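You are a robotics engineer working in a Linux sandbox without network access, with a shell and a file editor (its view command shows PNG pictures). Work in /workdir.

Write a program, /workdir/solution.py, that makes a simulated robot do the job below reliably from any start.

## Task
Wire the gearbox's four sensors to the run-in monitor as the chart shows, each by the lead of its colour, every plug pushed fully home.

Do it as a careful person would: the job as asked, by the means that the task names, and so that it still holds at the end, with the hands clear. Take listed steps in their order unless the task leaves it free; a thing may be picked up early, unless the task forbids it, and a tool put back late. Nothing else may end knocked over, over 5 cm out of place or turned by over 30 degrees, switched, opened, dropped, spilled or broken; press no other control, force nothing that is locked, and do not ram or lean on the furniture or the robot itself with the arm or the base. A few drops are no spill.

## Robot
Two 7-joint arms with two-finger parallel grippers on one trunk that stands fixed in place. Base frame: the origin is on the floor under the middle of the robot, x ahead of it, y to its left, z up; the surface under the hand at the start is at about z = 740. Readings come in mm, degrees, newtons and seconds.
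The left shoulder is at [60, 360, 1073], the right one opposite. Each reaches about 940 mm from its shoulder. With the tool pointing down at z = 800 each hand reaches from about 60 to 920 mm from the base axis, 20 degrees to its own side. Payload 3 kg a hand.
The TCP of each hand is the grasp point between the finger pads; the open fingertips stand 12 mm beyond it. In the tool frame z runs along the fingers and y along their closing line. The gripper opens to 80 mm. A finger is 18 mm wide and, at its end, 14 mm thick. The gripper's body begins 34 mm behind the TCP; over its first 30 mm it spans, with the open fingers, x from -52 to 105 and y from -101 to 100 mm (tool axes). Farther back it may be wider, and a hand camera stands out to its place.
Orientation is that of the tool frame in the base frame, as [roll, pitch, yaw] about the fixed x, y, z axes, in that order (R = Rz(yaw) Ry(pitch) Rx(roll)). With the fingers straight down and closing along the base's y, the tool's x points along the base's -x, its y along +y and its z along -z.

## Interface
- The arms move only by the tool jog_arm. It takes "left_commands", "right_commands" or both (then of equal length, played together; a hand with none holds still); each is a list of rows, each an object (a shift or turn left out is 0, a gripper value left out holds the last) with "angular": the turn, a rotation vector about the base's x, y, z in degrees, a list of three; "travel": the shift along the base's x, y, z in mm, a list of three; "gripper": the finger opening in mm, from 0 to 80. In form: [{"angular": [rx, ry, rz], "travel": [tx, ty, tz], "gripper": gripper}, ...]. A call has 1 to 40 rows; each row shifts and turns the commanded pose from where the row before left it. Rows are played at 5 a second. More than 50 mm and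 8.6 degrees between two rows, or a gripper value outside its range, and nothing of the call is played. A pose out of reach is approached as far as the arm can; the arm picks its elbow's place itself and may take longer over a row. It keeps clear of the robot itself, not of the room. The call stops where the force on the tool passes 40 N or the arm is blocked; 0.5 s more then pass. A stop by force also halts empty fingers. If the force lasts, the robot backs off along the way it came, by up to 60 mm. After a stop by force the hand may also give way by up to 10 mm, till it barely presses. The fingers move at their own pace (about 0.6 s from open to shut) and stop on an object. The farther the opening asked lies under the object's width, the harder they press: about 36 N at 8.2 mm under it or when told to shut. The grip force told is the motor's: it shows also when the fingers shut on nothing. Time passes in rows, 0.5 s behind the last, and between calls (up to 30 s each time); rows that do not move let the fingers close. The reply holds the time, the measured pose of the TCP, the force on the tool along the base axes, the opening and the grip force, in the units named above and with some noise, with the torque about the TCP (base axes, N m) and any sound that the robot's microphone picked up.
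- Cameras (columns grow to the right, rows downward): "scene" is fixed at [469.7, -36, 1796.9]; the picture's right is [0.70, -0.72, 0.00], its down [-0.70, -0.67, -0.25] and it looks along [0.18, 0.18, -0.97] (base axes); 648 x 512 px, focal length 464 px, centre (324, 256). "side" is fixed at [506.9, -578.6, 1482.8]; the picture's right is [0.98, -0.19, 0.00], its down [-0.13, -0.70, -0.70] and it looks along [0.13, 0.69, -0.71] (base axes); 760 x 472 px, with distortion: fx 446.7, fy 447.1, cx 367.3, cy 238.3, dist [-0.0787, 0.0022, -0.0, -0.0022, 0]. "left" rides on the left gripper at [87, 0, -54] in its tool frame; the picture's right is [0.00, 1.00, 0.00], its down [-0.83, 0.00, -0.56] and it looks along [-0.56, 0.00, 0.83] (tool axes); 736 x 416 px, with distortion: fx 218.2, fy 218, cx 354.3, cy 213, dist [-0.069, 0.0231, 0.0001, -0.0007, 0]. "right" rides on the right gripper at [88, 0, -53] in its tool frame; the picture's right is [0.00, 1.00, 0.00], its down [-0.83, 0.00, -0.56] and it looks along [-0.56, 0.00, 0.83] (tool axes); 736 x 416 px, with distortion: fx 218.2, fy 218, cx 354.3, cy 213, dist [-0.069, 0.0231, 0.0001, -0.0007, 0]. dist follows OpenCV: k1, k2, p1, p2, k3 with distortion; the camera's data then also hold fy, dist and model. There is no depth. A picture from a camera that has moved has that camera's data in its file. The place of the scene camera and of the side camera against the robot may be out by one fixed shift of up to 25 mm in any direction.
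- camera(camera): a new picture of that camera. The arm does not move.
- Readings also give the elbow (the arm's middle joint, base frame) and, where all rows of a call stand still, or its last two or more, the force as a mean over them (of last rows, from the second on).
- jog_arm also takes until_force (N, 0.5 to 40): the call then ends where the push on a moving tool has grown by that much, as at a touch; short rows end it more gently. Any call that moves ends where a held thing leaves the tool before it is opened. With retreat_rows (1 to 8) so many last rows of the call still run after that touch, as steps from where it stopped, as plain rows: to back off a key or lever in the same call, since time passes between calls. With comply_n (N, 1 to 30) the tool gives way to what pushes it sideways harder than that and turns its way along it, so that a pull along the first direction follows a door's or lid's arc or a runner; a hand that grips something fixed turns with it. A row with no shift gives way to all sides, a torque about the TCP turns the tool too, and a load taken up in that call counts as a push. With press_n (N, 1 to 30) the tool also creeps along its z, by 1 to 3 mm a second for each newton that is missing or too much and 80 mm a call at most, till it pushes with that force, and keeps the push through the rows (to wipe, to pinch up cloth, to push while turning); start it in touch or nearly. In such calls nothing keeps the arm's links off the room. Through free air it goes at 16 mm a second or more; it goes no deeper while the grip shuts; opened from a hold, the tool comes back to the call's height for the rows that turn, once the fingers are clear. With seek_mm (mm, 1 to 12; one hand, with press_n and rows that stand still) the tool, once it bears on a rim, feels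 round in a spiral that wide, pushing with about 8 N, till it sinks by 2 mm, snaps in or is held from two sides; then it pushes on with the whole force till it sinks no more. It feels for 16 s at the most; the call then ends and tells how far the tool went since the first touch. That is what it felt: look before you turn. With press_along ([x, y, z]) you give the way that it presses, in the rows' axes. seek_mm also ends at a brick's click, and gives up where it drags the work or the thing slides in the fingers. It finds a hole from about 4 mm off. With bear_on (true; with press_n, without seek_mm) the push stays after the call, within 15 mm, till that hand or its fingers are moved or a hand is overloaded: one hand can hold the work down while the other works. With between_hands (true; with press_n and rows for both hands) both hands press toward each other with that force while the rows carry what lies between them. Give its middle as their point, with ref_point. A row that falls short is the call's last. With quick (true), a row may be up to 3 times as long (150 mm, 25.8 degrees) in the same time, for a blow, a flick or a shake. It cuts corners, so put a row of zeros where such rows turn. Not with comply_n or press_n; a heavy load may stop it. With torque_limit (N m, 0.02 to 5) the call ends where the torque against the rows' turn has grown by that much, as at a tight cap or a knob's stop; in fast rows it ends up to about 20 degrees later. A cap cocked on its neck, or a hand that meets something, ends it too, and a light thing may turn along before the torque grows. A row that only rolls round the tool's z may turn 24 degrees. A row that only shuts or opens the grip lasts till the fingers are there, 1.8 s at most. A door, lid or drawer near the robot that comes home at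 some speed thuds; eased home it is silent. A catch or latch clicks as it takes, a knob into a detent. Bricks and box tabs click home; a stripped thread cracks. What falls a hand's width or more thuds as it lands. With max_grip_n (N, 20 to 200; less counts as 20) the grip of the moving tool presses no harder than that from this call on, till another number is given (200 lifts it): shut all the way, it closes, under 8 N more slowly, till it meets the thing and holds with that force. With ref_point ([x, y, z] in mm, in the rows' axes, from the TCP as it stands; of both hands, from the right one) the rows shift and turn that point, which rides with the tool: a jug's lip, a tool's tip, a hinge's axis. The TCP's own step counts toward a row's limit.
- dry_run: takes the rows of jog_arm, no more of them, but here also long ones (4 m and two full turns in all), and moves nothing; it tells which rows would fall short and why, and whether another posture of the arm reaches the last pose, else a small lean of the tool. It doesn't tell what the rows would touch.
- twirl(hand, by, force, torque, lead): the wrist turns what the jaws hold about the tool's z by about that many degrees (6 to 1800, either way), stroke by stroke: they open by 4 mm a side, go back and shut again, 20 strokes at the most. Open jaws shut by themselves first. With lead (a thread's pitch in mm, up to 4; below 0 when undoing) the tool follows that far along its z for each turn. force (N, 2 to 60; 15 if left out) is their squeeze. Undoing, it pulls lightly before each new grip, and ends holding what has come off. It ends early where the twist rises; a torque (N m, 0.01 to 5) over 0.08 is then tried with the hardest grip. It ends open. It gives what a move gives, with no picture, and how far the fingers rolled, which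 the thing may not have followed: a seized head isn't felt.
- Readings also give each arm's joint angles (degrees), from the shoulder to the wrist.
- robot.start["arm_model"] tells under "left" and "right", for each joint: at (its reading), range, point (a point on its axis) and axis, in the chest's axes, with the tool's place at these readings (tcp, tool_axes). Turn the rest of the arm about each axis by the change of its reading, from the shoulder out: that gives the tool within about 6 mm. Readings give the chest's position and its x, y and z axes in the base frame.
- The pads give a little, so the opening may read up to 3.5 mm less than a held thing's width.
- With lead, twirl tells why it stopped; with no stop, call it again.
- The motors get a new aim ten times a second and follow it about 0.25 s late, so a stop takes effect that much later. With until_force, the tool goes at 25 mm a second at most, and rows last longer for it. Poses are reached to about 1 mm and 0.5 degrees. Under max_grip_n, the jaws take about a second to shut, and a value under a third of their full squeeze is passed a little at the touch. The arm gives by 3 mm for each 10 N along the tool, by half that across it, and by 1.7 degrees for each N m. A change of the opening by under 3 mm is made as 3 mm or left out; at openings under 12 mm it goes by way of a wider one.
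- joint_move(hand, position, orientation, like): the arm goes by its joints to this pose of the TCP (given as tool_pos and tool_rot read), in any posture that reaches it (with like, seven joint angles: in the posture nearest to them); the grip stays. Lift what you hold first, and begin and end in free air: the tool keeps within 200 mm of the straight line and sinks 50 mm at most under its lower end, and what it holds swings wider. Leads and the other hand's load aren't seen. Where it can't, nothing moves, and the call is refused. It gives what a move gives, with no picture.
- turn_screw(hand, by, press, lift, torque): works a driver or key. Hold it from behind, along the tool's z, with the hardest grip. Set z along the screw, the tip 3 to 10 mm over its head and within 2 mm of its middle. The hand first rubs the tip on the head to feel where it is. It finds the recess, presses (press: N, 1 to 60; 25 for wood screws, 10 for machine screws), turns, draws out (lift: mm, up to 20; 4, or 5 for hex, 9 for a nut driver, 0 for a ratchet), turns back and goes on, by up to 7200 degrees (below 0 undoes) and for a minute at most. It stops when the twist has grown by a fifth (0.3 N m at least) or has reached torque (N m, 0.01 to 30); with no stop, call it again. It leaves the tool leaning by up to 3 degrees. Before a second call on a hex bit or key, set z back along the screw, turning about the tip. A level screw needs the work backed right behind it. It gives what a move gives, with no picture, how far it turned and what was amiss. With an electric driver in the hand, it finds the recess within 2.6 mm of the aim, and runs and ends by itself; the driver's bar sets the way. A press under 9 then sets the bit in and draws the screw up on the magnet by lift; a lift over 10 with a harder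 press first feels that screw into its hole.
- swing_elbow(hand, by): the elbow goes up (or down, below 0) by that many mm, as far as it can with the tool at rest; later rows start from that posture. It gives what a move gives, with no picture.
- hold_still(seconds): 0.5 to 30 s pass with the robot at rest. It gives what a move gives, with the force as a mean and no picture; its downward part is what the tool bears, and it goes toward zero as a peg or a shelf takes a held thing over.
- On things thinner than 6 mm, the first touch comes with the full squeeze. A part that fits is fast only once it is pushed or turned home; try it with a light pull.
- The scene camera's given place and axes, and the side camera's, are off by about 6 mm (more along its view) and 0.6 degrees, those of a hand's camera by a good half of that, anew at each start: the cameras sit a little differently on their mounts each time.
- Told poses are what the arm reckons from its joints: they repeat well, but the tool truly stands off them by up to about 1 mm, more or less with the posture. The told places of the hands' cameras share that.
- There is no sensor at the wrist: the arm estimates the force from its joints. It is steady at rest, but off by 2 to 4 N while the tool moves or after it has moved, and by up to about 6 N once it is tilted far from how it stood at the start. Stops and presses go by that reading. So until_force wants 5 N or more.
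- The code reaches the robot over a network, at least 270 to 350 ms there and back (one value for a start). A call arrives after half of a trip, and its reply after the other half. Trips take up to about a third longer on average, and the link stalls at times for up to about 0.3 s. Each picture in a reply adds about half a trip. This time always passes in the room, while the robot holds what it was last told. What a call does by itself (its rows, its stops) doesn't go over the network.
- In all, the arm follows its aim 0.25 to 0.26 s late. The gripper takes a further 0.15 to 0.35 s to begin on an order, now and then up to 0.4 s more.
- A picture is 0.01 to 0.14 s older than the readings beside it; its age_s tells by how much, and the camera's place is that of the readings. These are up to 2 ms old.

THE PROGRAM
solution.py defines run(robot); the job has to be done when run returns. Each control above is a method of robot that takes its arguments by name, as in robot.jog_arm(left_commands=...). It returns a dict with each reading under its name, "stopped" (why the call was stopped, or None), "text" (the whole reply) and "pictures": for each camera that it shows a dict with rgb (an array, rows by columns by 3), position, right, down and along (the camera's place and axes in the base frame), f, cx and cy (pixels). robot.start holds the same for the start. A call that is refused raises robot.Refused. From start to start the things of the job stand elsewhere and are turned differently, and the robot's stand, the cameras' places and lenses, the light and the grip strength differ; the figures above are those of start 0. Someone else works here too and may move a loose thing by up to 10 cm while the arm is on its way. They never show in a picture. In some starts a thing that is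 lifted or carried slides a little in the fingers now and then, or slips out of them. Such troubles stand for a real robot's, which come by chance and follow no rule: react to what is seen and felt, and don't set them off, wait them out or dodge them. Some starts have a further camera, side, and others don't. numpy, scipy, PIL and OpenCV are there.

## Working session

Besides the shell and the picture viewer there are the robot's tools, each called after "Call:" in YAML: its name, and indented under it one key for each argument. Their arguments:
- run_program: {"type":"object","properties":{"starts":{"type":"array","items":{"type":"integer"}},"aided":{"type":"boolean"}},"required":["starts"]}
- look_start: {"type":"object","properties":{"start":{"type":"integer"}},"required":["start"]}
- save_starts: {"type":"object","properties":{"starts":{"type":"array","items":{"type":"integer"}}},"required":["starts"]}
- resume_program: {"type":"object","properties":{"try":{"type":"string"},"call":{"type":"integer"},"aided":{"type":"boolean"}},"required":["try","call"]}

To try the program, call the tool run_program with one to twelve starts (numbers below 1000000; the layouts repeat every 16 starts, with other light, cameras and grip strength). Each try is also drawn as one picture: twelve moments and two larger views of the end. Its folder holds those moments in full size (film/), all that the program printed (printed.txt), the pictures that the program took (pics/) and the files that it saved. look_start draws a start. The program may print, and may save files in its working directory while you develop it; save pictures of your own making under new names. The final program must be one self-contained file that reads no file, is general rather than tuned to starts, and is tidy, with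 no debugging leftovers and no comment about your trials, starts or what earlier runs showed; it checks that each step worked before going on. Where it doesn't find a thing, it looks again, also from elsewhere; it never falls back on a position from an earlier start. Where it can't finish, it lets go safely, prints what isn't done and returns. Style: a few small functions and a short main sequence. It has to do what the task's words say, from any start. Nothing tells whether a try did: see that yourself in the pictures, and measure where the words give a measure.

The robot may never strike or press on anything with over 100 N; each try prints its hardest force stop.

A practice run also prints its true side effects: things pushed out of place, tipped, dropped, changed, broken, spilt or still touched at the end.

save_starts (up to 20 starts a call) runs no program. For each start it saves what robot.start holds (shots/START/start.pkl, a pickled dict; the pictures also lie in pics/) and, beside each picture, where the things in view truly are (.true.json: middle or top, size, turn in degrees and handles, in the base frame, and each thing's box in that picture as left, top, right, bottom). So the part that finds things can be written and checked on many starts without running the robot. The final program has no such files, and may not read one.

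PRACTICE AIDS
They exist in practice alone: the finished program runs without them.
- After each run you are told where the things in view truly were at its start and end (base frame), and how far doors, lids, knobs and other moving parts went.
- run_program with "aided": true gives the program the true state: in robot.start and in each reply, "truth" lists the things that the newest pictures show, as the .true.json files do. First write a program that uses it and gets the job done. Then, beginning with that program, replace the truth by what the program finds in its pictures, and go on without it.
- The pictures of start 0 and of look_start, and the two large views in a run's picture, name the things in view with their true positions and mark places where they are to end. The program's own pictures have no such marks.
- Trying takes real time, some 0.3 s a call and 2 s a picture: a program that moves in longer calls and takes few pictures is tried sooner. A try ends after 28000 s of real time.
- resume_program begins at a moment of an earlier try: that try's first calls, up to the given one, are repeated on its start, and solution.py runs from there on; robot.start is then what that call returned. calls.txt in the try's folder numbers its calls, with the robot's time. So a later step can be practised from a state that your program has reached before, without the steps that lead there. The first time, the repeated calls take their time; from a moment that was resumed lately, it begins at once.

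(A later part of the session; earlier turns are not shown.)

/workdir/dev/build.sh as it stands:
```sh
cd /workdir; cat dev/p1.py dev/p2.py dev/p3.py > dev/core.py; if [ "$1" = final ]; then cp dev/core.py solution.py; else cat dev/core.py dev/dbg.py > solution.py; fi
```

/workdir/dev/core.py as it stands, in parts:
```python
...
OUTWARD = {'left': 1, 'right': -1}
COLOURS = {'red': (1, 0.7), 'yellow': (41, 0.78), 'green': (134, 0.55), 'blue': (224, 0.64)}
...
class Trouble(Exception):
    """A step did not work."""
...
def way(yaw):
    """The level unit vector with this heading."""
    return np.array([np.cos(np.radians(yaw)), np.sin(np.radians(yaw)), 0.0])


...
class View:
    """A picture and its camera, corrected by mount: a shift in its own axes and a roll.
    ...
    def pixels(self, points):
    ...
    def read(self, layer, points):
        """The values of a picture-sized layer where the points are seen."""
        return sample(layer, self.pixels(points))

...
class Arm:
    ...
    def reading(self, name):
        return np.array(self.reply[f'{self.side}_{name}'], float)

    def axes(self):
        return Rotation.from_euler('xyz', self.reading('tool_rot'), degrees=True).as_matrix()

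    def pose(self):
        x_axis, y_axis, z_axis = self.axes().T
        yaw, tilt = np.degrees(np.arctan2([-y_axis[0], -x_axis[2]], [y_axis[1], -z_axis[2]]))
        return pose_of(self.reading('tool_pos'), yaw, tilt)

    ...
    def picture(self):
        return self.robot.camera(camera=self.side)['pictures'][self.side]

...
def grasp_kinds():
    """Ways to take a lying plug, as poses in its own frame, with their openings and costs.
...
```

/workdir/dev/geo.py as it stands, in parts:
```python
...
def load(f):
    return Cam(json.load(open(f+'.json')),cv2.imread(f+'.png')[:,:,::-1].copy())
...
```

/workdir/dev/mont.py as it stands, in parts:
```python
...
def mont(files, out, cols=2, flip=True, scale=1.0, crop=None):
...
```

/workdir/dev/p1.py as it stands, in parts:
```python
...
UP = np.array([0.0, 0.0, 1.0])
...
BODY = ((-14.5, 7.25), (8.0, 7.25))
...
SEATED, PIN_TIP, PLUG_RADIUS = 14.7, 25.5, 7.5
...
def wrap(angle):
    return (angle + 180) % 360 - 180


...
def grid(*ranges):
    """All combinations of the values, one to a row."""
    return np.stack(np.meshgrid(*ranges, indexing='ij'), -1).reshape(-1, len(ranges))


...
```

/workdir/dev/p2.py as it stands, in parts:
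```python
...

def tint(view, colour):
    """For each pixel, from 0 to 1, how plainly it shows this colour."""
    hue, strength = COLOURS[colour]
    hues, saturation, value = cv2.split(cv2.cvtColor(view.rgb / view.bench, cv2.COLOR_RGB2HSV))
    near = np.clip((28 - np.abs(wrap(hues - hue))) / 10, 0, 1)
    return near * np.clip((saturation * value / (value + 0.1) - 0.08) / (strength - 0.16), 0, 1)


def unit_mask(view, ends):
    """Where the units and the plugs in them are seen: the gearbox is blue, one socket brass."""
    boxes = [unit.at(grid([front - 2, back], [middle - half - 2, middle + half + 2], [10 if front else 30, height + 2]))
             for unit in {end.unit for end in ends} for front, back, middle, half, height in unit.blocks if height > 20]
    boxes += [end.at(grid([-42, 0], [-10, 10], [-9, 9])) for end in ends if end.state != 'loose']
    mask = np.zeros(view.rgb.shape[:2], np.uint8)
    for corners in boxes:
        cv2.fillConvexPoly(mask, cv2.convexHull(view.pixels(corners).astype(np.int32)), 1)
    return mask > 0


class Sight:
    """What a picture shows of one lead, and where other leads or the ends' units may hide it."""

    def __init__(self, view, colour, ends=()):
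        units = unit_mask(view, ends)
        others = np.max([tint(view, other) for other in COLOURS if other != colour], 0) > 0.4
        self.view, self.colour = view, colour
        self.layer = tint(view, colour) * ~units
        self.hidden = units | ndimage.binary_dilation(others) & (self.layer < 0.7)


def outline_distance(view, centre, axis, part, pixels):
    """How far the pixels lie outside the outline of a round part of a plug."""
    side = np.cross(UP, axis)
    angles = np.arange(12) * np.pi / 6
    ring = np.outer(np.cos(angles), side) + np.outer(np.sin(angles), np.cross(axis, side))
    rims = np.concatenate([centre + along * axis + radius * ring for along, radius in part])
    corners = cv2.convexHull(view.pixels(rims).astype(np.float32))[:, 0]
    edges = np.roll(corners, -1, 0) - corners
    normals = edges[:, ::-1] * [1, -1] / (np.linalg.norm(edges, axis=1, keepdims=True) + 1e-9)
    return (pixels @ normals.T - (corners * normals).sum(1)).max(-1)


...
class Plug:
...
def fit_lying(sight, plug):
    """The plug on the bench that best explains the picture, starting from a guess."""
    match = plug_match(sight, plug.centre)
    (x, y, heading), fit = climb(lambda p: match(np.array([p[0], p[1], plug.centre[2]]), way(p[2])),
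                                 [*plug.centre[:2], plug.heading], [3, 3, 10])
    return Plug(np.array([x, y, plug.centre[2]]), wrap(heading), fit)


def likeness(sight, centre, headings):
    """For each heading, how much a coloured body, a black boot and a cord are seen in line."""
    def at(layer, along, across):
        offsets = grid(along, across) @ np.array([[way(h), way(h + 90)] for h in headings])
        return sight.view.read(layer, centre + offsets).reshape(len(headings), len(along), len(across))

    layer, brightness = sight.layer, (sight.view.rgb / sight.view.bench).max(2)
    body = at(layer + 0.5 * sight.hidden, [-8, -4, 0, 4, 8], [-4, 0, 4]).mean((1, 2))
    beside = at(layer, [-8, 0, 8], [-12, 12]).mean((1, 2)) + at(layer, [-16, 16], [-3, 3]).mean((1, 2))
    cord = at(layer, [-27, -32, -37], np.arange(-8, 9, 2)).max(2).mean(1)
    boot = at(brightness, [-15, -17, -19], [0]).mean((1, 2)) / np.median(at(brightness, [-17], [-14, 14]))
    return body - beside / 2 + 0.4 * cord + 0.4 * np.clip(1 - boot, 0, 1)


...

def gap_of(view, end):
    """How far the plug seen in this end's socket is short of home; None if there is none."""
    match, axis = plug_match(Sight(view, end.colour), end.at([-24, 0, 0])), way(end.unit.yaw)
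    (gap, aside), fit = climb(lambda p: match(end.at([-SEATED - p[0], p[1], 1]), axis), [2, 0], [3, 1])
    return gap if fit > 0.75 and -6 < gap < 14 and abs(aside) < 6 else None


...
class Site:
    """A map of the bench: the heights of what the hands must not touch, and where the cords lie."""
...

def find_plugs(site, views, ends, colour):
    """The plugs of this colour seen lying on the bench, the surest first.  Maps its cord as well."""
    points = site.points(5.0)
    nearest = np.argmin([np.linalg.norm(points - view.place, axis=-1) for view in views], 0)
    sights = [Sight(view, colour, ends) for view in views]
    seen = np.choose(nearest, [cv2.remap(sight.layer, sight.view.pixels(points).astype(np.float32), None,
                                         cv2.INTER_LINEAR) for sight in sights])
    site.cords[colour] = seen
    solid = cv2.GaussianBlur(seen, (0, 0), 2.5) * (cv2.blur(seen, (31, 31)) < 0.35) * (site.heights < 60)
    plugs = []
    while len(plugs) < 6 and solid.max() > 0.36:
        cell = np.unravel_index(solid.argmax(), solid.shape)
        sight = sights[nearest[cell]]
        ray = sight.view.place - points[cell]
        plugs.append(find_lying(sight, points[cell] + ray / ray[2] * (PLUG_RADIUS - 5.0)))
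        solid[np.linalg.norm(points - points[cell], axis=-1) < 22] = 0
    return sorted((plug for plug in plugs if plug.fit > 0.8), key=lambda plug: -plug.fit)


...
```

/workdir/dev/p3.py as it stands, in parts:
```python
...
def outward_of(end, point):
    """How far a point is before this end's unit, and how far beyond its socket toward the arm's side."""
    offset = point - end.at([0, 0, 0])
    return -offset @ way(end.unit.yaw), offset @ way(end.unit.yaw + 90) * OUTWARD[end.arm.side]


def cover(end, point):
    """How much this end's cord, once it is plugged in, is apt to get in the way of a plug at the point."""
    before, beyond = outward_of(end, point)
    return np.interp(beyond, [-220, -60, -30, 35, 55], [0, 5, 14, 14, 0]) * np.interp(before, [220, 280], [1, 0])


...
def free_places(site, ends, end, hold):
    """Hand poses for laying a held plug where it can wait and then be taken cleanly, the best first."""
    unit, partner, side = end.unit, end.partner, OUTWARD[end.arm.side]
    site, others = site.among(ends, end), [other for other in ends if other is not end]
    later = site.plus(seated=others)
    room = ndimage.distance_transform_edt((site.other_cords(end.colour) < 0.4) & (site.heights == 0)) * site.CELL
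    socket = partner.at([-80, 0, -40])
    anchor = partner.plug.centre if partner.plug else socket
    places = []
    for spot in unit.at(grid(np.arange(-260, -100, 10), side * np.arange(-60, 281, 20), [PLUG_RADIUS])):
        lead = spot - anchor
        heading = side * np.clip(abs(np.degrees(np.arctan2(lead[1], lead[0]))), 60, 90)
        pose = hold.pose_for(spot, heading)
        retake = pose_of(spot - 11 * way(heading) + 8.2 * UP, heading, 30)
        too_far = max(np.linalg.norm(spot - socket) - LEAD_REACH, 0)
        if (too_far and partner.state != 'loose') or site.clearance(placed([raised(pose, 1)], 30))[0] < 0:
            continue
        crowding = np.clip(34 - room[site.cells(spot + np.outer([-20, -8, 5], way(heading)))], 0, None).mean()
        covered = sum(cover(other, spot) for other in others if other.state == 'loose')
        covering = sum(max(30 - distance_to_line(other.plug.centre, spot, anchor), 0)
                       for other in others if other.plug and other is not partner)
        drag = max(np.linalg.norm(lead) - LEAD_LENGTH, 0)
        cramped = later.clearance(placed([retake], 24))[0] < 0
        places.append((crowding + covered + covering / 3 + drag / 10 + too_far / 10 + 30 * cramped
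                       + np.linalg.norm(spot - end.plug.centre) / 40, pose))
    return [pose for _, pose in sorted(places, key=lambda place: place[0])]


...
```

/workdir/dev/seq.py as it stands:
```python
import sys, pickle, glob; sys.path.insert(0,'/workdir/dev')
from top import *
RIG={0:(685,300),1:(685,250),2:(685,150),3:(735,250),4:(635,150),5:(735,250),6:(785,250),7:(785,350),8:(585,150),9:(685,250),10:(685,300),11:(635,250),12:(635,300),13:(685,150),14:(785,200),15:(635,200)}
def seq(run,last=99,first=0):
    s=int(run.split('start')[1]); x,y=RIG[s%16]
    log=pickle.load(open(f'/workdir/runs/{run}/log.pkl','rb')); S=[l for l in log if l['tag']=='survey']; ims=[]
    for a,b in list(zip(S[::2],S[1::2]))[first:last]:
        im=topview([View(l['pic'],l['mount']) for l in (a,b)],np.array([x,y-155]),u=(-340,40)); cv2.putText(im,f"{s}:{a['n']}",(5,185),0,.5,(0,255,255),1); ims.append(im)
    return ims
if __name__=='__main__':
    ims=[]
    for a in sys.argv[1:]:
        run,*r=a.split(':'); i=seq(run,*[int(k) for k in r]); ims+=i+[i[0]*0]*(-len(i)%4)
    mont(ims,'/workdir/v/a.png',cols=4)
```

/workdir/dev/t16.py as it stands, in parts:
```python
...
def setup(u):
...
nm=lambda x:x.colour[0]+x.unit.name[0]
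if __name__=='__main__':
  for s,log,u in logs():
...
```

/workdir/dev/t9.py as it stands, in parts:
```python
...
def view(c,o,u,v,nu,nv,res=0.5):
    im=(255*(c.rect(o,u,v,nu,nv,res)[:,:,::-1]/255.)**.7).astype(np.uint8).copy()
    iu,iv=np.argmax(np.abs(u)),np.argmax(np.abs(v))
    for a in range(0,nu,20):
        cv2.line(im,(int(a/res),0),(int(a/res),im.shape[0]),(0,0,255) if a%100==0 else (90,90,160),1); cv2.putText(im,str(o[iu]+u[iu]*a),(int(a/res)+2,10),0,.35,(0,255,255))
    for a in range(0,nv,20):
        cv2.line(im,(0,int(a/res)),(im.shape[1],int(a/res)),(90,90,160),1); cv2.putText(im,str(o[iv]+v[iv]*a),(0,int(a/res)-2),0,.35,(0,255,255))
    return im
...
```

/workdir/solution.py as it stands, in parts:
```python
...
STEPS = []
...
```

```bash
cd /workdir && python3 - <<'E'
p=open('dev/p2.py').read()
p=p.replace("def tint(view, colour):","@functools.lru_cache(8)\ndef tint(view, colour):")
open('dev/p2.py','w').write(p)
p=open('dev/p3.py').read()
p=p.replace("np.interp(before, [220, 280], [1, 0])","np.interp(before, [240, 340], [1, 0])")
p=p.replace("""        covered = sum(cover(other, spot) for other in others if other.state == 'loose')
""","""        covered = sum(cover(other, spot) / (1 + (outward_of(end, other.at([0, 0, 0]))[1] > 0))
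                      for other in others if other.state == 'loose')
""")
p=p.replace("crowding + covered + covering / 3 + drag / 10","crowding + covered + covering / 3 + drag / 15")
open('dev/p3.py','w').write(p)
E
sh dev/build.sh
cat > dev/t18.py <<'E'
import sys, pickle, glob, time; sys.path.insert(0,'dev')
from core import *
from t13 import logs
from t16 import setup
from seq import RIG
from mont import mont
np.set_printoptions(suppress=True,precision=0,linewidth=200)
def check(name,ends,S,ims):
    views=[View(l['pic'],l['mount']) for l in S]; site=Site(ends); T=[t for l in S for t in l['truth'] if 'plug' in t['name']]
    for c in COLOURS:
        P=find_plugs(site,views,ends,c); tt={tuple(t['centre']):t for t in T if t['name']==c+' plug' and t['centre'][2]<770}
        for p in P:
            d=min([np.linalg.norm((p.centre-k)[:2]) for k in tt]+[99])
            if d>6 or p.fit<0.9:
                print(name,c,p.centre,round(p.heading),round(p.fit,2),'d',round(d))
                v=min(views,key=lambda v:np.linalg.norm(v.place-p.centre)); x,y=v.pixels(p.centre).astype(int)
                im=np.pad(v.rgb.astype(np.uint8),((30,30),(30,30),(0,0)))[y:y+60,x:x+60,::-1]; im=cv2.resize(im,None,fx=3,fy=3,interpolation=cv2.INTER_CUBIC)
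                a,b=[tuple(((v.pixels(p.centre+k*way(p.heading))-[x,y]+30.5)*3).astype(int)) for k in (0,25)]; cv2.arrowedLine(im,a,b,(255,0,255),1)
                cv2.putText(im,f'{name} {c[0]} {p.fit:.2f} {d:.0f}',(2,12),0,.4,(255,255,255),1); ims.append(im)
        for k in tt:
            if min([np.linalg.norm((p.centre-k)[:2]) for p in P]+[99])>6: print(name,'MISSED',c,k)
if __name__=='__main__':
    ims=[]
    for run in sys.argv[1:]:
        log=pickle.load(open(f'runs/{run}/log.pkl','rb')); s=int(run.split('start')[1]); x,y=RIG[s%16]
        S=[l for l in log if l['tag']=='survey']
        for a,b in list(zip(S[::2],S[1::2]))[:10]:
            posts,ends=setup([(np.array([x,y,740.]),0),(np.array([x,y-310,740.]),0)])
            for e in ends:
                if any(np.linalg.norm(e.at([-15,0,0])-t['centre'])<8 for t in a['truth']+b['truth'] if t['name']==e.colour+' plug'): e.state='home'
            check(f'{s}:{a["n"]}',ends,(a,b),ims)
    if ims: mont(ims,'v/a.png',cols=9)
E
time python3 dev/t18.py 018_start45 018_start38 018_start39 016_start4
```

```text
45:15 blue [612.   4. 748.] 24 0.97 d 9
45:15 MISSED blue (608.0, 12.0, 758.0)
45:27 yellow [551.  60. 748.] 92 0.8 d 99
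45:51 yellow [ 530. -154.  748.] 125 0.81 d 99
45:57 MISSED red (550.0, 153.0, 747.0)
45:57 yellow [ 537. -163.  748.] -61 0.81 d 99
45:59 MISSED red (550.0, 153.0, 747.0)
38:12 yellow [720. -41. 748.] 86 0.81 d 99
38:12 yellow [715. -86. 748.] 83 0.81 d 99
38:15 yellow [661.   4. 748.] 106 0.86 d 99
38:15 yellow [664.  -5. 748.] 99 0.8 d 99
38:15 blue [650.  91. 748.] 104 0.84 d 99
38:15 blue [648.  78. 748.] -70 0.82 d 99
38:21 red [642. 213. 748.] 88 0.82 d 99
38:21 red [649. 116. 748.] -84 0.81 d 99
38:21 yellow [663.   5. 748.] 99 0.83 d 99
38:21 yellow [664.  -7. 748.] 98 0.82 d 99
38:21 green [657. 104. 748.] -15 0.84 d 3
38:21 blue [648.  93. 748.] -64 0.8 d 99
38:27 red [650. 122. 748.] -82 0.82 d 99
38:27 red [ 677. -110.  748.] 99 0.81 d 46
38:27 MISSED green (656.0, 102.0, 747.0)
38:27 blue [649. 119. 748.] -87 0.82 d 99
38:32 red [649. 178. 748.] -86 0.87 d 99
38:32 red [649. 185. 748.] 92 0.8 d 99
38:32 green [458. 178. 748.] 176 0.94 d 99
38:32 blue [639. 108. 748.] -101 0.85 d 99
38:38 red [ 676. -114.  748.] 105 0.8 d 41
38:38 blue [639. 109. 748.] -108 0.82 d 99
38:44 red [649. 197. 748.] -87 0.86 d 99
38:44 red [649. 196. 748.] 91 0.8 d 99
38:44 blue [638. 107. 748.] 78 0.81 d 99
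38:55 red [639. 160. 748.] -102 0.81 d 99
38:55 yellow [634.  56. 748.] 106 0.84 d 99
38:55 yellow [634.  57. 748.] 111 0.83 d 99
39:19 yellow [649. 458. 748.] 97 0.89 d 1
39:19 green [610. -45. 748.] -77 0.9 d 1
39:22 yellow [649. 458. 748.] 99 0.9 d 1
39:22 green [610. -44. 748.] -78 0.89 d 2
39:25 yellow [648. 457. 748.] 94 0.88 d 2
4:14 blue [562.  19. 748.] 114 0.86 d 99
4:22 blue [560.  22. 748.] 114 0.84 d 99
4:30 blue [560.  22. 748.] 111 0.82 d 99
real	2m37.232s
user	2m36.419s
sys	0m1.248s
```

View /workdir/v/a.png

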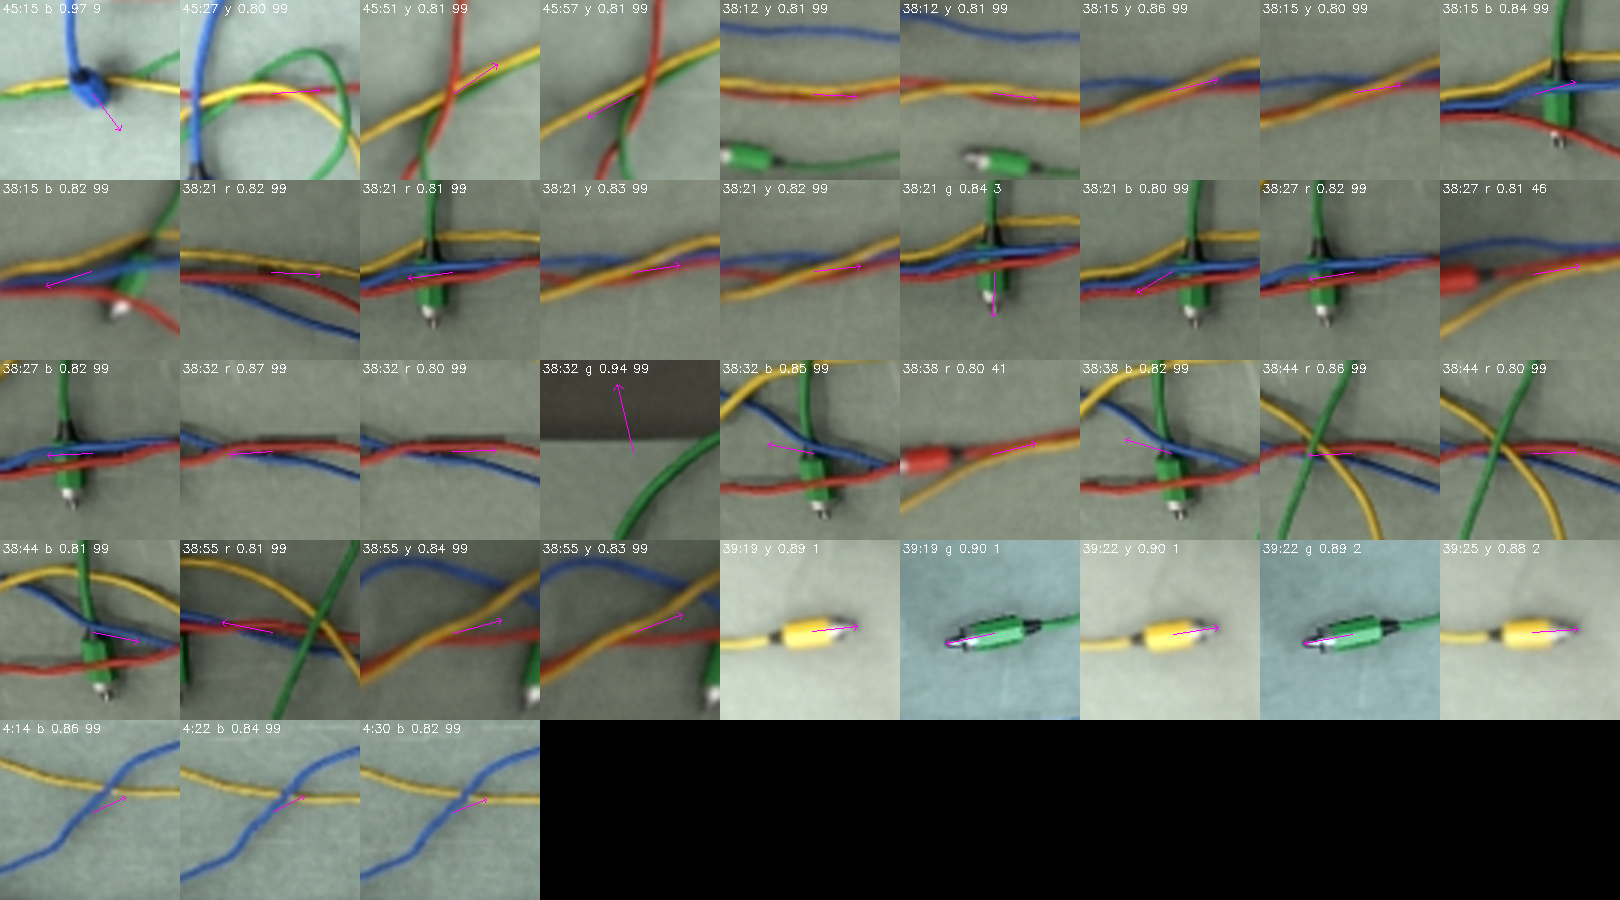

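```bash
cd /workdir && python3 - <<'E'
p=open('dev/p2.py').read()
a=p.index("def likeness("); b=p.index("def gap_of(")
p=p[:a]+'''def about(sight, layer, centre, headings, along, across):
    """A layer's values on a level grid round the centre, for each heading."""
    offsets = grid(along, across) @ np.array([[way(h), way(h + 90)] for h in headings])
    return sight.view.read(layer, centre + offsets).reshape(len(headings), len(along), len(across))


def runs_on(sight, centre, headings):
    """From 0 to 2, how much of the colour is seen where a plug has its black boot and its bare pin."""
    return sum(about(sight, sight.layer, centre, headings, along, np.arange(-6, 7, 2)).max(2).mean(1)
               for along in ([-19, -21], [14, 18, 22, 26]))


def likeness(sight, centre, headings):
    """For each heading, how much a coloured body, a black boot and a cord are seen in line."""
    def at(layer, along, across):
        return about(sight, layer, centre, headings, along, across)

    body = at(sight.maybe, [-11, -7, -3, 1, 5], [-4, 0, 4]).mean((1, 2))
    beside = at(sight.layer, [-11, -3, 5], [-12, 12]).mean((1, 2))
    cord = at(sight.layer, [-30, -35, -40], np.arange(-8, 9, 2)).max(2).mean(1)
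    boot = at(sight.light, [-18, -20, -22], [0]).mean((1, 2)) / np.median(at(sight.light, [-20], [-14, 14]))
    return body - beside / 2 - 0.3 * runs_on(sight, centre, headings) + 0.4 * cord + 0.4 * np.clip(1 - boot, 0, 1)


def guess_lying(sight, spot):
    """The likeliest plug whose body is seen at this spot; its fit is its likeness."""
    headings = np.arange(-180, 180, 15)
    guesses = [(likeness(sight, spot + shift, headings), spot + shift) for shift in grid([-5, 0, 5], [-5, 0, 5], [0])]
    scores, centre = max(guesses, key=lambda guess: guess[0].max())
    return Plug(centre, headings[scores.argmax()], scores.max())


def confirm_lying(sight, guess):
    """The guess fitted to the picture, either way round; its fit is low if it is only a stretch of cord."""
    plug = fit_lying(sight, guess)
    turned = Plug(plug.centre + sum(BODY[k][0] for k in (0, 1)) * way(plug.heading), wrap(plug.heading + 180), plug.fit)
    plug = max(plug, turned, key=lambda plug: likeness(sight, plug.centre, [plug.heading])[0])
    strayed = np.linalg.norm(plug.centre - guess.centre) > 16
    return Plug(plug.centre, plug.heading, plug.fit - 0.25 * runs_on(sight, plug.centre, [plug.heading])[0] - strayed)


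'''+p[b:]
p=p.replace("""        self.hidden = units | ndimage.binary_dilation(others) & (self.layer < 0.7)
""","""        self.hidden = units | ndimage.binary_dilation(others) & (self.layer < 0.7)
        self.maybe = np.maximum(self.layer, 0.5 * self.hidden)
        self.light = (view.rgb / view.bench).max(2)
""")
a=p.index("def find_plugs(")
p=p[:a]+'''def peaks(layer, least, apart):
    """The cells of a map's high spots, the highest first."""
    layer, cells = layer.copy(), []
    while len(cells) < 80 and layer.max() > least:
        row, column = np.unravel_index(layer.argmax(), layer.shape)
        cv2.circle(layer, (int(column), int(row)), round(apart / Site.CELL), 0.0, -1)
        cells.append((row, column))
    return cells


def find_plugs(site, views, ends, colour):
    """The plugs of this colour seen lying on the bench, the surest first.  Maps its cord as well."""
    points = site.points(PLUG_RADIUS - 1)
    nearest = np.argmin([np.linalg.norm(points - view.place, axis=-1) for view in views], 0)
    sights = [Sight(view, colour, ends) for view in views]
    seen = np.choose(nearest, [cv2.remap(sight.layer, sight.view.pixels(points).astype(np.float32), None,
                                         cv2.INTER_LINEAR) for sight in sights])
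    site.cords[colour] = seen = seen * (cv2.blur(seen, (31, 31)) < 0.35)
    cells = peaks(cv2.GaussianBlur(seen, (0, 0), 2.5) * (site.heights < 60), 0.22, 22)
    guesses = [(guess_lying(sights[nearest[cell]], points[cell] + UP), sights[nearest[cell]]) for cell in cells]
    plugs = []
    for guess, sight in sorted(guesses, key=lambda guess: -guess[0].fit)[:4]:
        plug = confirm_lying(sight, guess)
        if plug.fit > 0.7 and all(np.linalg.norm(plug.centre - other.centre) > 12 for other in plugs):
            plugs.append(plug)
    return sorted(plugs, key=lambda plug: -plug.fit)


def trace_cord(site, colour, start):
    """Points along a cord, a finger's width apart, in order from the end near start."""
    points = site.points(PLUG_RADIUS)
    spots = [points[cell] for cell in peaks(cv2.GaussianBlur(site.cords[colour], (0, 0), 1.0), 0.2, 14)]
    chain = [start]
    while spots:
        distances = np.linalg.norm((spots - chain[-1])[:, :2], axis=1)
        if distances.min() > 90:
            break
        chain.append(spots.pop(distances.argmin()))
    return np.array(chain)
'''
open('dev/p2.py','w').write(p)
E
sh dev/build.sh; sed -i 's/if d>6 or p.fit<0.9/if d>4 or p.fit<0.8/' dev/t18.py; time python3 dev/t18.py 018_start45 018_start38 018_start39 016_start4 018_start33 018_start46
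```

```text
45:12 red [ 602. -407.  748.] -87 0.93 d 4
45:12 yellow [ 649. -399.  748.] -88 0.89 d 5
45:15 yellow [ 649. -398.  748.] -89 0.9 d 4
45:15 blue [610.   5. 748.] -52 0.84 d 7
45:15 MISSED blue (608.0, 12.0, 758.0)
45:21 red [ 602. -407.  748.] -86 0.91 d 4
45:27 red [ 602. -407.  748.] -86 0.93 d 4
45:33 red [ 602. -407.  748.] -87 0.91 d 4
45:57 MISSED red (550.0, 153.0, 747.0)
45:59 MISSED red (550.0, 153.0, 747.0)
38:15 red [656.  87. 748.] -13 0.73 d 99
38:27 green [657. 104. 748.] -14 0.75 d 3
38:32 green [657. 106. 748.] -7 0.9 d 5
38:38 green [657. 106. 748.] -7 0.9 d 5
38:44 green [657. 106. 748.] -8 0.91 d 5
38:50 green [657. 106. 748.] -6 0.91 d 4
38:55 red [651.  19. 748.] 117 0.72 d 99
33:51 yellow [ 653. -122.  748.] 147 0.71 d 99
46:24 yellow [689. 384. 748.] 82 0.79 d 1/workdir/dev/core.py:473: RuntimeWarning: invalid value encountered in divide
  boot = at(sight.light, [-18, -20, -22], [0]).mean((1, 2)) / np.median(at(sight.light, [-20], [-14, 14]))

real	2m27.116s
user	2m26.050s
sys	0m1.173s
```

View /workdir/v/a.png

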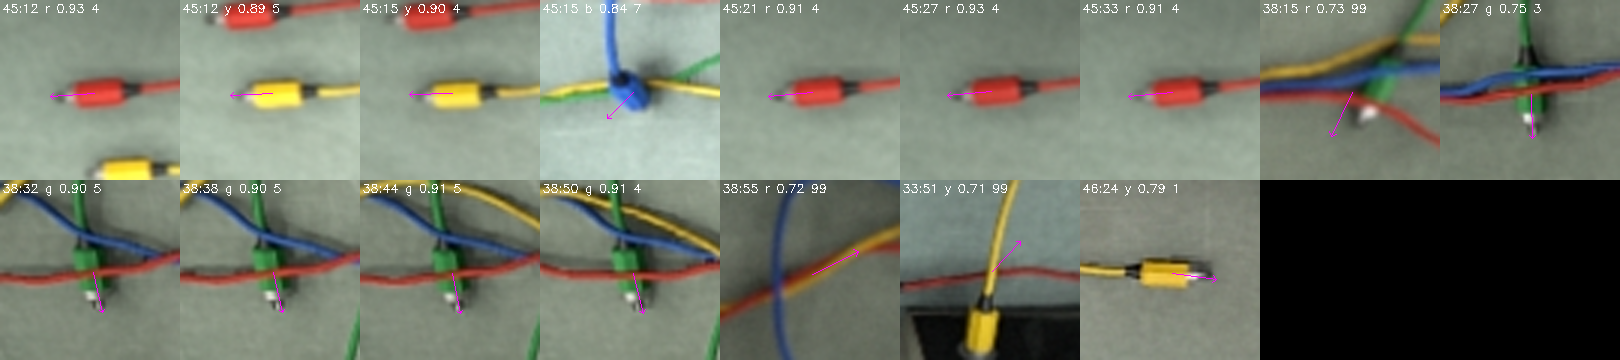

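```bash
cd /workdir && python3 - <<'E'
p=open('dev/p2.py').read()
p=p.replace("self.light = (view.rgb / view.bench).max(2)","self.light = (view.rgb / view.bench).max(2)")
p=p.replace("""    boot = at(sight.light, [-18, -20, -22], [0]).mean((1, 2)) / np.median(at(sight.light, [-20], [-14, 14]))
""","""    boot = at(sight.light, [-18, -20, -22], [0]).mean((1, 2)) / (np.median(at(sight.light, [-20], [-14, 14])) + 0.01)
""")
p=p.replace("plug.fit > 0.7 and","plug.fit > 0.74 and")
open('dev/p2.py','w').write(p)
E
sh dev/build.sh
cat > dev/t19.py <<'E'
from t18 import *
import core
log=pickle.load(open(f'runs/018_start45/log.pkl','rb')); x,y=RIG[13]
posts,ends=setup([(np.array([x,y,740.]),0),(np.array([x,y-310,740.]),0)])
for e in ends[1:]: e.state='home'
f=core.confirm_lying
def g(s,guess):
    r=f(s,guess); print(guess,r,runs_on(s,r.centre,[r.heading])); return r
core.confirm_lying=g
views=[View(l['pic'],l['mount']) for l in log if l['n'] in (57,58)]
find_plugs(Site(ends),views,ends,'red')
s=Sight(views[0],'red',ends); x,y=views[0].pixels(np.array([550,153,747.])).astype(int)
c=lambda a:cv2.resize(a[y-25:y+25,x-25:x+25],None,fx=6,fy=6,interpolation=0)
cv2.imwrite('v/a.png',np.hstack([c(views[0].rgb[...,::-1]),c(np.dstack([s.hidden*255.,s.layer*0,s.layer*255]))]))
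E
python3 dev/t19.py
cat > dev/dbg.py <<'E'


# ======== development logging
import pickle, time, inspect as _inspect
np.set_printoptions(suppress=True, precision=1, linewidth=170)
LOG = []; TRUTH = [None]; DETAIL = open('detail.txt', 'w'); STEPS = []
def D(*a):
    print(*a, file=DETAIL, flush=True)
def _picture(self):
    r = self.robot.camera(camera=self.side); TRUTH[0] = r.get('truth')
    pic = r['pictures'][self.side]
    tag = [f.function for f in _inspect.stack()[1:5] if f.function not in ('look', 'wrapped')][0]
    LOG.append(dict(tag=tag, side=self.side, pic=pic, tcp=self.reading('tool_pos'), axes=self.axes(), mount=self.mount.copy(), bench=self.bench, truth=r.get('truth'), n=len(LOG), joints=self.reading('joint angles')))
    return pic
Arm.picture = _picture
_jog = Arm.jog
def _j(self, rows, **o):
    if 'seek_mm' in o and TRUTH[0] is not None:
        self.picture(); LOG[-1].update(tag='ready'); ts = [t for t in TRUTH[0] if 'plug' in t['name']]
        t = min(ts, key=lambda t: np.linalg.norm(t['centre'] - self.pose()[:3])) if ts else None
        D(f'   ready pic{len(LOG) - 1}', t and (t['centre'] - self.pose()[:3], t['centre'], t.get('tilt')), self.reading('joint angles').round().astype(int).tolist())
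    r = _jog(self, rows, **o)
    if r.get('heard') or (r['stopped']) or 'seek_mm' in o or 'out of reach' in r['text']:
        extra = [l for l in r['text'].split('\n') if not l.startswith(('left_', 'right_', 'chest', 'time', 'stops so', 'left joints', 'right joints'))]
        extra = [e.split('; the commanded pose')[0].replace('the force on the tool', 'force').replace(f' ({self.side} hand)', '').replace(f'the {self.side} tool went since the first touch:', 'went').replace('it sank and bears again, or is held from two sides', 'sank').replace('changed by as much as was asked', 'rose')[:130] for e in extra]
        D('     jog', self.side[0], r['time'], o.get('seek_mm') and 'seek' or o.get('until_force'), self.pose(), self.reading('wrist_force'), self.reading('width'), extra)
    return r
Arm.jog = _j
_un = Arm.unwind
def _u(self, pose):
    a = self.reading('joint angles').round().astype(int).tolist(); _un(self, pose); STEPS.append('U')
    D('   unwind', self.side, a, self.reading('joint angles').round().astype(int).tolist(), self.reply['stopped'])
Arm.unwind = _u
def spy(name, after):
    f = globals()[name]
    def wrapped(*a, **k):
        r = f(*a, **k); after(r, *a, **k); return r
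    globals()[name] = wrapped
def rel(end, p): return str(((p - end.unit.origin)[:2] * [1, OUTWARD[end.arm.side]]).round().astype(int).tolist()).replace(' ', '')
def nm(e): return e.colour[0] + e.unit.name[0]
spy('survey', lambda r, posts, ends, shift: D(f't={max(a.reply["time"] for a, _ in posts)} pic{len(LOG) - 2}', ' '.join(nm(x) + (f'{rel(x, x.plug.centre)}{x.plug.heading:.0f}' if x.plug else ':' + x.state) for x in ends if x.state != 'home')))
spy('next_step', lambda r, site, ends: (D('  ->', r[1], nm(r[0])), STEPS.append(nm(r[0]) + ('' if r[1] == 'plug' else ':' + r[1]))))
spy('cheapest_grasp', lambda k, arm, site, plug, costs: D('   grasp', None if k is None else (grasp_kinds().poses[k].tolist(), round(float(costs[k]), 1))))
spy('pick', lambda h, site, ends, end, f: (D('   hold', h.offset, h.fit_to_plug, end.arm.reading('width')), h.fit_to_plug or not f or STEPS.append('m')))
spy('cord_grasp', lambda r, site, arms, chain, c: D('   cord', r[0].side, r[1], round(r[3]), len(chain)))
spy('drag_out', lambda r, site, posts, ends, end: D('   dragged', [a.pose() for a, _ in posts if a.pose()[2] < 900]))
spy('plug_in', lambda r, *a: r or (D('   NOT IN'), STEPS.append('nosnap')))
spy('press_again', lambda r, site, end: (D('   pressed', nm(end)), STEPS.append(nm(end) + ':press')))
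spy('inspect', lambda r, posts, ends, shift: D(f'   inspect pic{len(LOG) - 2}', ' '.join(f'{nm(e)}:{e.gap:.1f}' for e in ends if e.gap is not None)))
spy('lay_down', lambda r, site, ends, end, hold: D('   laid', rel(end, end.arm.pose()[:3]), end.arm.pose()[2:]))
_Ti = Trouble.__init__
def _ti(self, *a): _Ti(self, *a); D('   TROUBLE', str(a[0])[:110]); STEPS.append('T')
Trouble.__init__ = _ti
_run = run; _print = print
def print(*a, **k):
    if 'file' in k or not str(a[0]).startswith('Trying'): _print(*a, **k)
def run(robot):
    try: _run(robot)
    finally:
        pickle.dump(LOG, open('log.pkl', 'wb')); print(' '.join(STEPS))
E
sh dev/build.sh
```

```text
Plug(centre=array([ 530., -155.,  748.]), heading=np.int64(135), fit=np.float64(0.8605598217017223)) Plug(centre=array([ 525., -154.,  748.]), heading=np.float64(147.19123181254736), fit=np.float64(0.5135773367562076)) [1.]
Plug(centre=array([ 542., -154.,  748.]), heading=np.int64(135), fit=np.float64(0.8056185566206382)) Plug(centre=array([ 542., -162.,  748.]), heading=np.float64(-9.145388713151988), fit=np.float64(0.3571352609348387)) [1.]
Plug(centre=array([452., -17., 748.]), heading=np.int64(-150), fit=np.float64(0.7975947613786571)) Plug(centre=array([458., -17., 748.]), heading=np.float64(63.56705353828886), fit=np.float64(0.24021371803584401)) [1.]
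Plug(centre=array([ 577., -180.,  748.]), heading=np.int64(-30), fit=np.float64(0.7357564026342039)) Plug(centre=array([ 578., -176.,  748.]), heading=np.float64(-41.34679352462072), fit=np.float64(0.5168786487423702)) [0.][ WARN:0@1.144] global loadsave.cpp:1063 imwrite_ Unsupported depth image for selected encoder is fallbacked to CV_8U.
```

View /workdir/v/a.png

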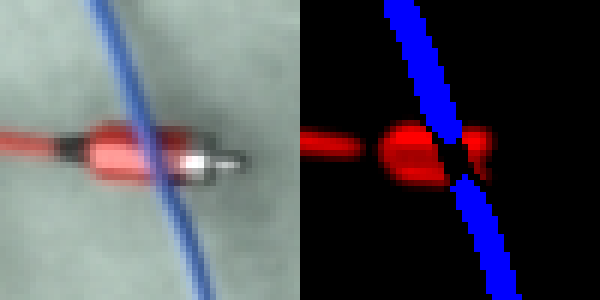

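```bash
cd /workdir && python3 - <<'E'
p=open('dev/p2.py').read()
a=p.index("@functools.lru_cache(8)"); b=p.index("def unit_mask(")
p=p[:a]+p[b:]
a=p.index("        units = unit_mask(view, ends)"); b=p.index("def outline_distance(")
p=p[:a]+'''        hue, strength = COLOURS[colour]
        hues, saturation, self.light = cv2.split(cv2.cvtColor(view.rgb / view.bench, cv2.COLOR_RGB2HSV))
        vivid = saturation * self.light / (self.light + 0.1)
        near = np.clip((28 - np.abs(wrap(hues - hue))) / 10, 0, 1)
        units = unit_mask(view, ends)
        self.view = view
        self.layer = near * np.clip((vivid - 0.08) / (strength - 0.16), 0, 1) * ~units
        self.hidden = units | ndimage.binary_dilation((vivid > 0.3) & (near == 0)) & (self.layer < 0.7)
        self.maybe = np.maximum(self.layer, 0.4 * self.hidden)


'''+p[b:]
p=p.replace('''    """What a picture shows of one lead, and where other leads or the ends' units may hide it."""''','''    """How plainly each pixel shows a lead's colour, and where other leads or the ends' units may hide it."""''')
p=p.replace("-guess[0].fit)[:4]","-guess[0].fit)[:5]")
open('dev/p2.py','w').write(p)
E
sh dev/build.sh; sed -i 's/if d>4 or p.fit<0.8/if d>6 or p.fit<0.8/' dev/t18.py; (python3 dev/t18.py 018_start45 018_start39 018_start46 &  python3 dev/t18.py 018_start38 018_start33 016_start4; wait)
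```

```text
45:15 blue [610.   5. 748.] -51 0.84 d 7
45:15 MISSED blue (608.0, 12.0, 758.0)
46:24 yellow [689. 384. 748.] 82 0.79 d 1
38:27 green [657. 105. 748.] -14 0.75 d 3
```

Call:
run_program:
  starts: [49,54,55,57,61,62]
  aided: true

```text
start 49: the program ran to its end; ended at 763 s after 338 calls; force stops 0; side effects: none; picture: runs/020_start49/film.png
truly, at the start (base frame, mm): red lead middle [645.0, 79.0, 743.0]; red plug middle [588.0, 357.0, 747.0], turned 19.0 degrees; red plug middle [671.0, -205.0, 747.0], turned 5.0 degrees; blue lead middle [608.0, 146.0, 743.0]; blue plug middle [641.0, 429.0, 747.0], turned -1.0 degrees; blue plug middle [574.0, -136.0, 747.0], turned -6.0 degrees; yellow lead middle [502.0, 7.0, 743.0]; yellow plug middle [526.0, 291.0, 747.0], turned -4.0 degrees; yellow plug middle [477.0, -277.0, 747.0], turned -5.0 degrees; green lead middle [489.0, 99.0, 743.0]; green plug middle [508.0, 384.0, 747.0], turned -3.0 degrees; green plug middle [469.0, -184.0, 747.0], turned -4.0 degrees
truly, at the end (base frame, mm): red lead middle [589.0, 117.0, 763.0]; red plug middle [670.0, 340.0, 786.0], turned 90.0 degrees; red plug middle [670.0, -86.0, 786.0], turned 90.0 degrees; blue lead middle [536.0, 161.0, 758.0]; blue plug middle [670.0, 280.0, 786.0], turned -91.0 degrees; blue plug middle [670.0, 18.0, 786.0], turned 91.0 degrees; yellow lead middle [552.0, 45.0, 759.0]; yellow plug middle [670.0, 220.0, 786.0], turned -90.0 degrees; yellow plug middle [670.0, -138.0, 786.0], turned 91.0 degrees; green lead middle [529.0, 74.0, 760.0]; green plug middle [670.0, 160.0, 786.0], turned -89.0 degrees; green plug middle [670.0, -34.0, 786.0], turned 91.0 degrees
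[]
bm bg:move rm T U rm m rm U gg U ym U yg gm U rg m U rg bg

start 54: the program ran to its end; ended at 722 s after 318 calls; force stops 2, the hardest at 43 N; side effects: none; picture: runs/020_start54/film.png
truly, at the start (base frame, mm): red lead middle [719.0, -28.0, 743.0]; red plug middle [741.0, 255.0, 747.0], turned 2.0 degrees; red plug middle [693.0, -310.0, 747.0], turned 4.0 degrees; blue lead middle [688.0, 66.0, 743.0]; blue plug middle [716.0, 348.0, 747.0], turned -6.0 degrees; blue plug middle [673.0, -218.0, 747.0], turned -2.0 degrees; yellow lead middle [690.0, 69.0, 744.0]; yellow plug middle [654.0, 347.0, 747.0], turned 4.0 degrees; yellow plug middle [735.0, -210.0, 747.0], turned 9.0 degrees; green lead middle [711.0, 195.0, 743.0]; green plug middle [658.0, 469.0, 747.0], turned 11.0 degrees; green plug middle [762.0, -77.0, 747.0], turned -11.0 degrees
truly, at the end (base frame, mm): red lead middle [671.0, 125.0, 762.0]; red plug middle [770.0, 340.0, 786.0], turned -90.0 degrees; red plug middle [770.0, -86.0, 786.0], turned 90.0 degrees; blue lead middle [686.0, 129.0, 758.0]; blue plug middle [769.0, 280.0, 787.0], turned -97.0 degrees; blue plug middle [770.0, 18.0, 786.0], turned 92.0 degrees; yellow lead middle [665.0, 62.0, 760.0]; yellow plug middle [770.0, 220.0, 786.0], turned -89.0 degrees; yellow plug middle [770.0, -138.0, 785.0], turned 94.0 degrees; green lead middle [648.0, 110.0, 755.0]; green plug middle [770.0, 160.0, 786.0], turned -91.0 degrees; green plug middle [770.0, -34.0, 786.0], turned -91.0 degrees
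[]
gm:drag rg:move gm bm m U bm ym rm gg yg rg bg

start 55: the program ran to its end; ended at 988 s after 432 calls; force stops 1, the hardest at 40 N; side effects: none; picture: runs/020_start55/film.png
truly, at the start (base frame, mm): red lead middle [774.0, 85.0, 743.0]; red plug middle [752.0, 369.0, 747.0], turned 5.0 degrees; red plug middle [795.0, -199.0, 747.0], turned 5.0 degrees; blue lead middle [683.0, 98.0, 743.0]; blue plug middle [725.0, 376.0, 747.0], turned -10.0 degrees; blue plug middle [663.0, -185.0, 747.0], turned -5.0 degrees; yellow lead middle [694.0, 253.0, 743.0]; yellow plug middle [632.0, 530.0, 747.0], turned 13.0 degrees; yellow plug middle [757.0, -25.0, 747.0], turned 13.0 degrees; green lead middle [552.0, 232.0, 743.0]; green plug middle [495.0, 511.0, 747.0], turned 12.0 degrees; green plug middle [610.0, -46.0, 747.0], turned 12.0 degrees
truly, at the end (base frame, mm): red lead middle [677.0, 228.0, 759.0]; red plug middle [770.0, 439.0, 786.0], turned -88.0 degrees; red plug middle [770.0, 14.0, 786.0], turned 90.0 degrees; blue lead middle [648.0, 217.0, 756.0]; blue plug middle [770.0, 380.0, 786.0], turned -88.0 degrees; blue plug middle [770.0, 118.0, 786.0], turned 92.0 degrees; yellow lead middle [655.0, 161.0, 762.0]; yellow plug middle [769.0, 320.0, 785.0], turned -86.0 degrees; yellow plug middle [770.0, -38.0, 786.0], turned 86.0 degrees; green lead middle [630.0, 173.0, 757.0]; green plug middle [770.0, 260.0, 786.0], turned -89.0 degrees; green plug middle [770.0, 66.0, 786.0], turned 92.0 degrees
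[]
ym:move T ym:move T ym:move U bm rg:move rm:drag rm m rm rg bg gg gm yg ym nosnap U ym

start 57: the program ran to its end; ended at 917 s after 384 calls; force stops 3, the hardest at 42 N; side effects: none; picture: runs/020_start57/film.png
truly, at the start (base frame, mm): red lead middle [657.0, 106.0, 743.0]; red plug middle [642.0, 390.0, 747.0], turned 4.0 degrees; red plug middle [672.0, -178.0, 747.0], turned 4.0 degrees; blue lead middle [607.0, 39.0, 743.0]; blue plug middle [599.0, 323.0, 747.0], turned 2.0 degrees; blue plug middle [615.0, -246.0, 747.0], turned 2.0 degrees; yellow lead middle [456.0, -27.0, 743.0]; yellow plug middle [508.0, 253.0, 747.0], turned -10.0 degrees; yellow plug middle [405.0, -307.0, 747.0], turned -10.0 degrees; green lead middle [533.0, 207.0, 743.0]; green plug middle [561.0, 490.0, 747.0], turned -5.0 degrees; green plug middle [505.0, -76.0, 747.0], turned -5.0 degrees
truly, at the end (base frame, mm): red lead middle [580.0, 133.0, 758.0]; red plug middle [670.0, 340.0, 786.0], turned -88.0 degrees; red plug middle [670.0, -86.0, 786.0], turned 90.0 degrees; blue lead middle [579.0, 84.0, 762.0]; blue plug middle [670.0, 280.0, 786.0], turned -90.0 degrees; blue plug middle [670.0, 18.0, 786.0], turned 92.0 degrees; yellow lead middle [550.0, 42.0, 759.0]; yellow plug middle [670.0, 220.0, 786.0], turned -88.0 degrees; yellow plug middle [669.0, -138.0, 785.0], turned 93.0 degrees; green lead middle [539.0, 94.0, 757.0]; green plug middle [670.0, 160.0, 786.0], turned -89.0 degrees; green plug middle [670.0, -34.0, 786.0], turned -92.0 degrees
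[]
rm:drag rm:move U bg:move T U bg:move U bm rg gg U gm U rm ym U yg nosnap U yg bg

start 61: the program ran to its end; ended at 713 s after 319 calls; force stops 1, the hardest at 40 N; side effects: none; picture: runs/020_start61/film.png
truly, at the start (base frame, mm): red lead middle [576.0, -119.0, 743.0]; red plug middle [550.0, 164.0, 747.0], turned 6.0 degrees; red plug middle [602.0, -403.0, 747.0], turned 6.0 degrees; blue lead middle [677.0, 98.0, 743.0]; blue plug middle [693.0, 383.0, 747.0], turned -6.0 degrees; blue plug middle [664.0, -186.0, 747.0], turned -2.0 degrees; yellow lead middle [634.0, -113.0, 743.0]; yellow plug middle [658.0, 161.0, 747.0], turned -21.0 degrees; yellow plug middle [649.0, -394.0, 747.0], turned 3.0 degrees; green lead middle [605.0, -28.0, 743.0]; green plug middle [605.0, 253.0, 747.0], turned -8.0 degrees; green plug middle [615.0, -311.0, 747.0], turned 1.0 degrees
truly, at the end (base frame, mm): red lead middle [574.0, 20.0, 760.0]; red plug middle [670.0, 240.0, 786.0], turned -89.0 degrees; red plug middle [670.0, -186.0, 786.0], turned 90.0 degrees; blue lead middle [534.0, 52.0, 759.0]; blue plug middle [670.0, 180.0, 786.0], turned -89.0 degrees; blue plug middle [670.0, -82.0, 786.0], turned 91.0 degrees; yellow lead middle [565.0, -81.0, 760.0]; yellow plug middle [670.0, 120.0, 786.0], turned -89.0 degrees; yellow plug middle [670.0, -238.0, 786.0], turned 91.0 degrees; green lead middle [563.0, -41.0, 760.0]; green plug middle [670.0, 60.0, 786.0], turned -89.0 degrees; green plug middle [670.0, -134.0, 786.0], turned 92.0 degrees
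[]
bm:drag U yg:move U ym bm gg T gg rm U rg yg gm U bg

start 62: the program ran to its end; ended at 657 s after 300 calls; force stops 1, the hardest at 41 N; side effects: none; picture: runs/020_start62/film.png
truly, at the start (base frame, mm): red lead middle [701.0, -26.0, 743.0]; red plug middle [738.0, 257.0, 747.0], turned -7.0 degrees; red plug middle [665.0, -308.0, 747.0], turned -7.0 degrees; blue lead middle [609.0, -48.0, 743.0]; blue plug middle [551.0, 220.0, 747.0], turned 38.0 degrees; blue plug middle [575.0, -327.0, 747.0], turned -9.0 degrees; yellow lead middle [664.0, 99.0, 743.0]; yellow plug middle [690.0, 383.0, 747.0], turned -2.0 degrees; yellow plug middle [635.0, -185.0, 747.0], turned -5.0 degrees; green lead middle [597.0, 126.0, 743.0]; green plug middle [624.0, 409.0, 747.0], turned -5.0 degrees; green plug middle [571.0, -158.0, 747.0], turned -5.0 degrees
truly, at the end (base frame, mm): red lead middle [675.0, 69.0, 758.0]; red plug middle [770.0, 290.0, 786.0], turned -89.0 degrees; red plug middle [770.0, -136.0, 786.0], turned 90.0 degrees; blue lead middle [635.0, 97.0, 758.0]; blue plug middle [770.0, 230.0, 786.0], turned -89.0 degrees; blue plug middle [770.0, -32.0, 786.0], turned 92.0 degrees; yellow lead middle [664.0, 13.0, 758.0]; yellow plug middle [770.0, 170.0, 786.0], turned -89.0 degrees; yellow plug middle [770.0, -188.0, 786.0], turned 91.0 degrees; green lead middle [634.0, 35.0, 759.0]; green plug middle [770.0, 110.0, 786.0], turned -90.0 degrees; green plug middle [770.0, -84.0, 786.0], turned 91.0 degrees
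[]
rg:move T bg:move U yg bm bg gg gm U ym rm rg
```

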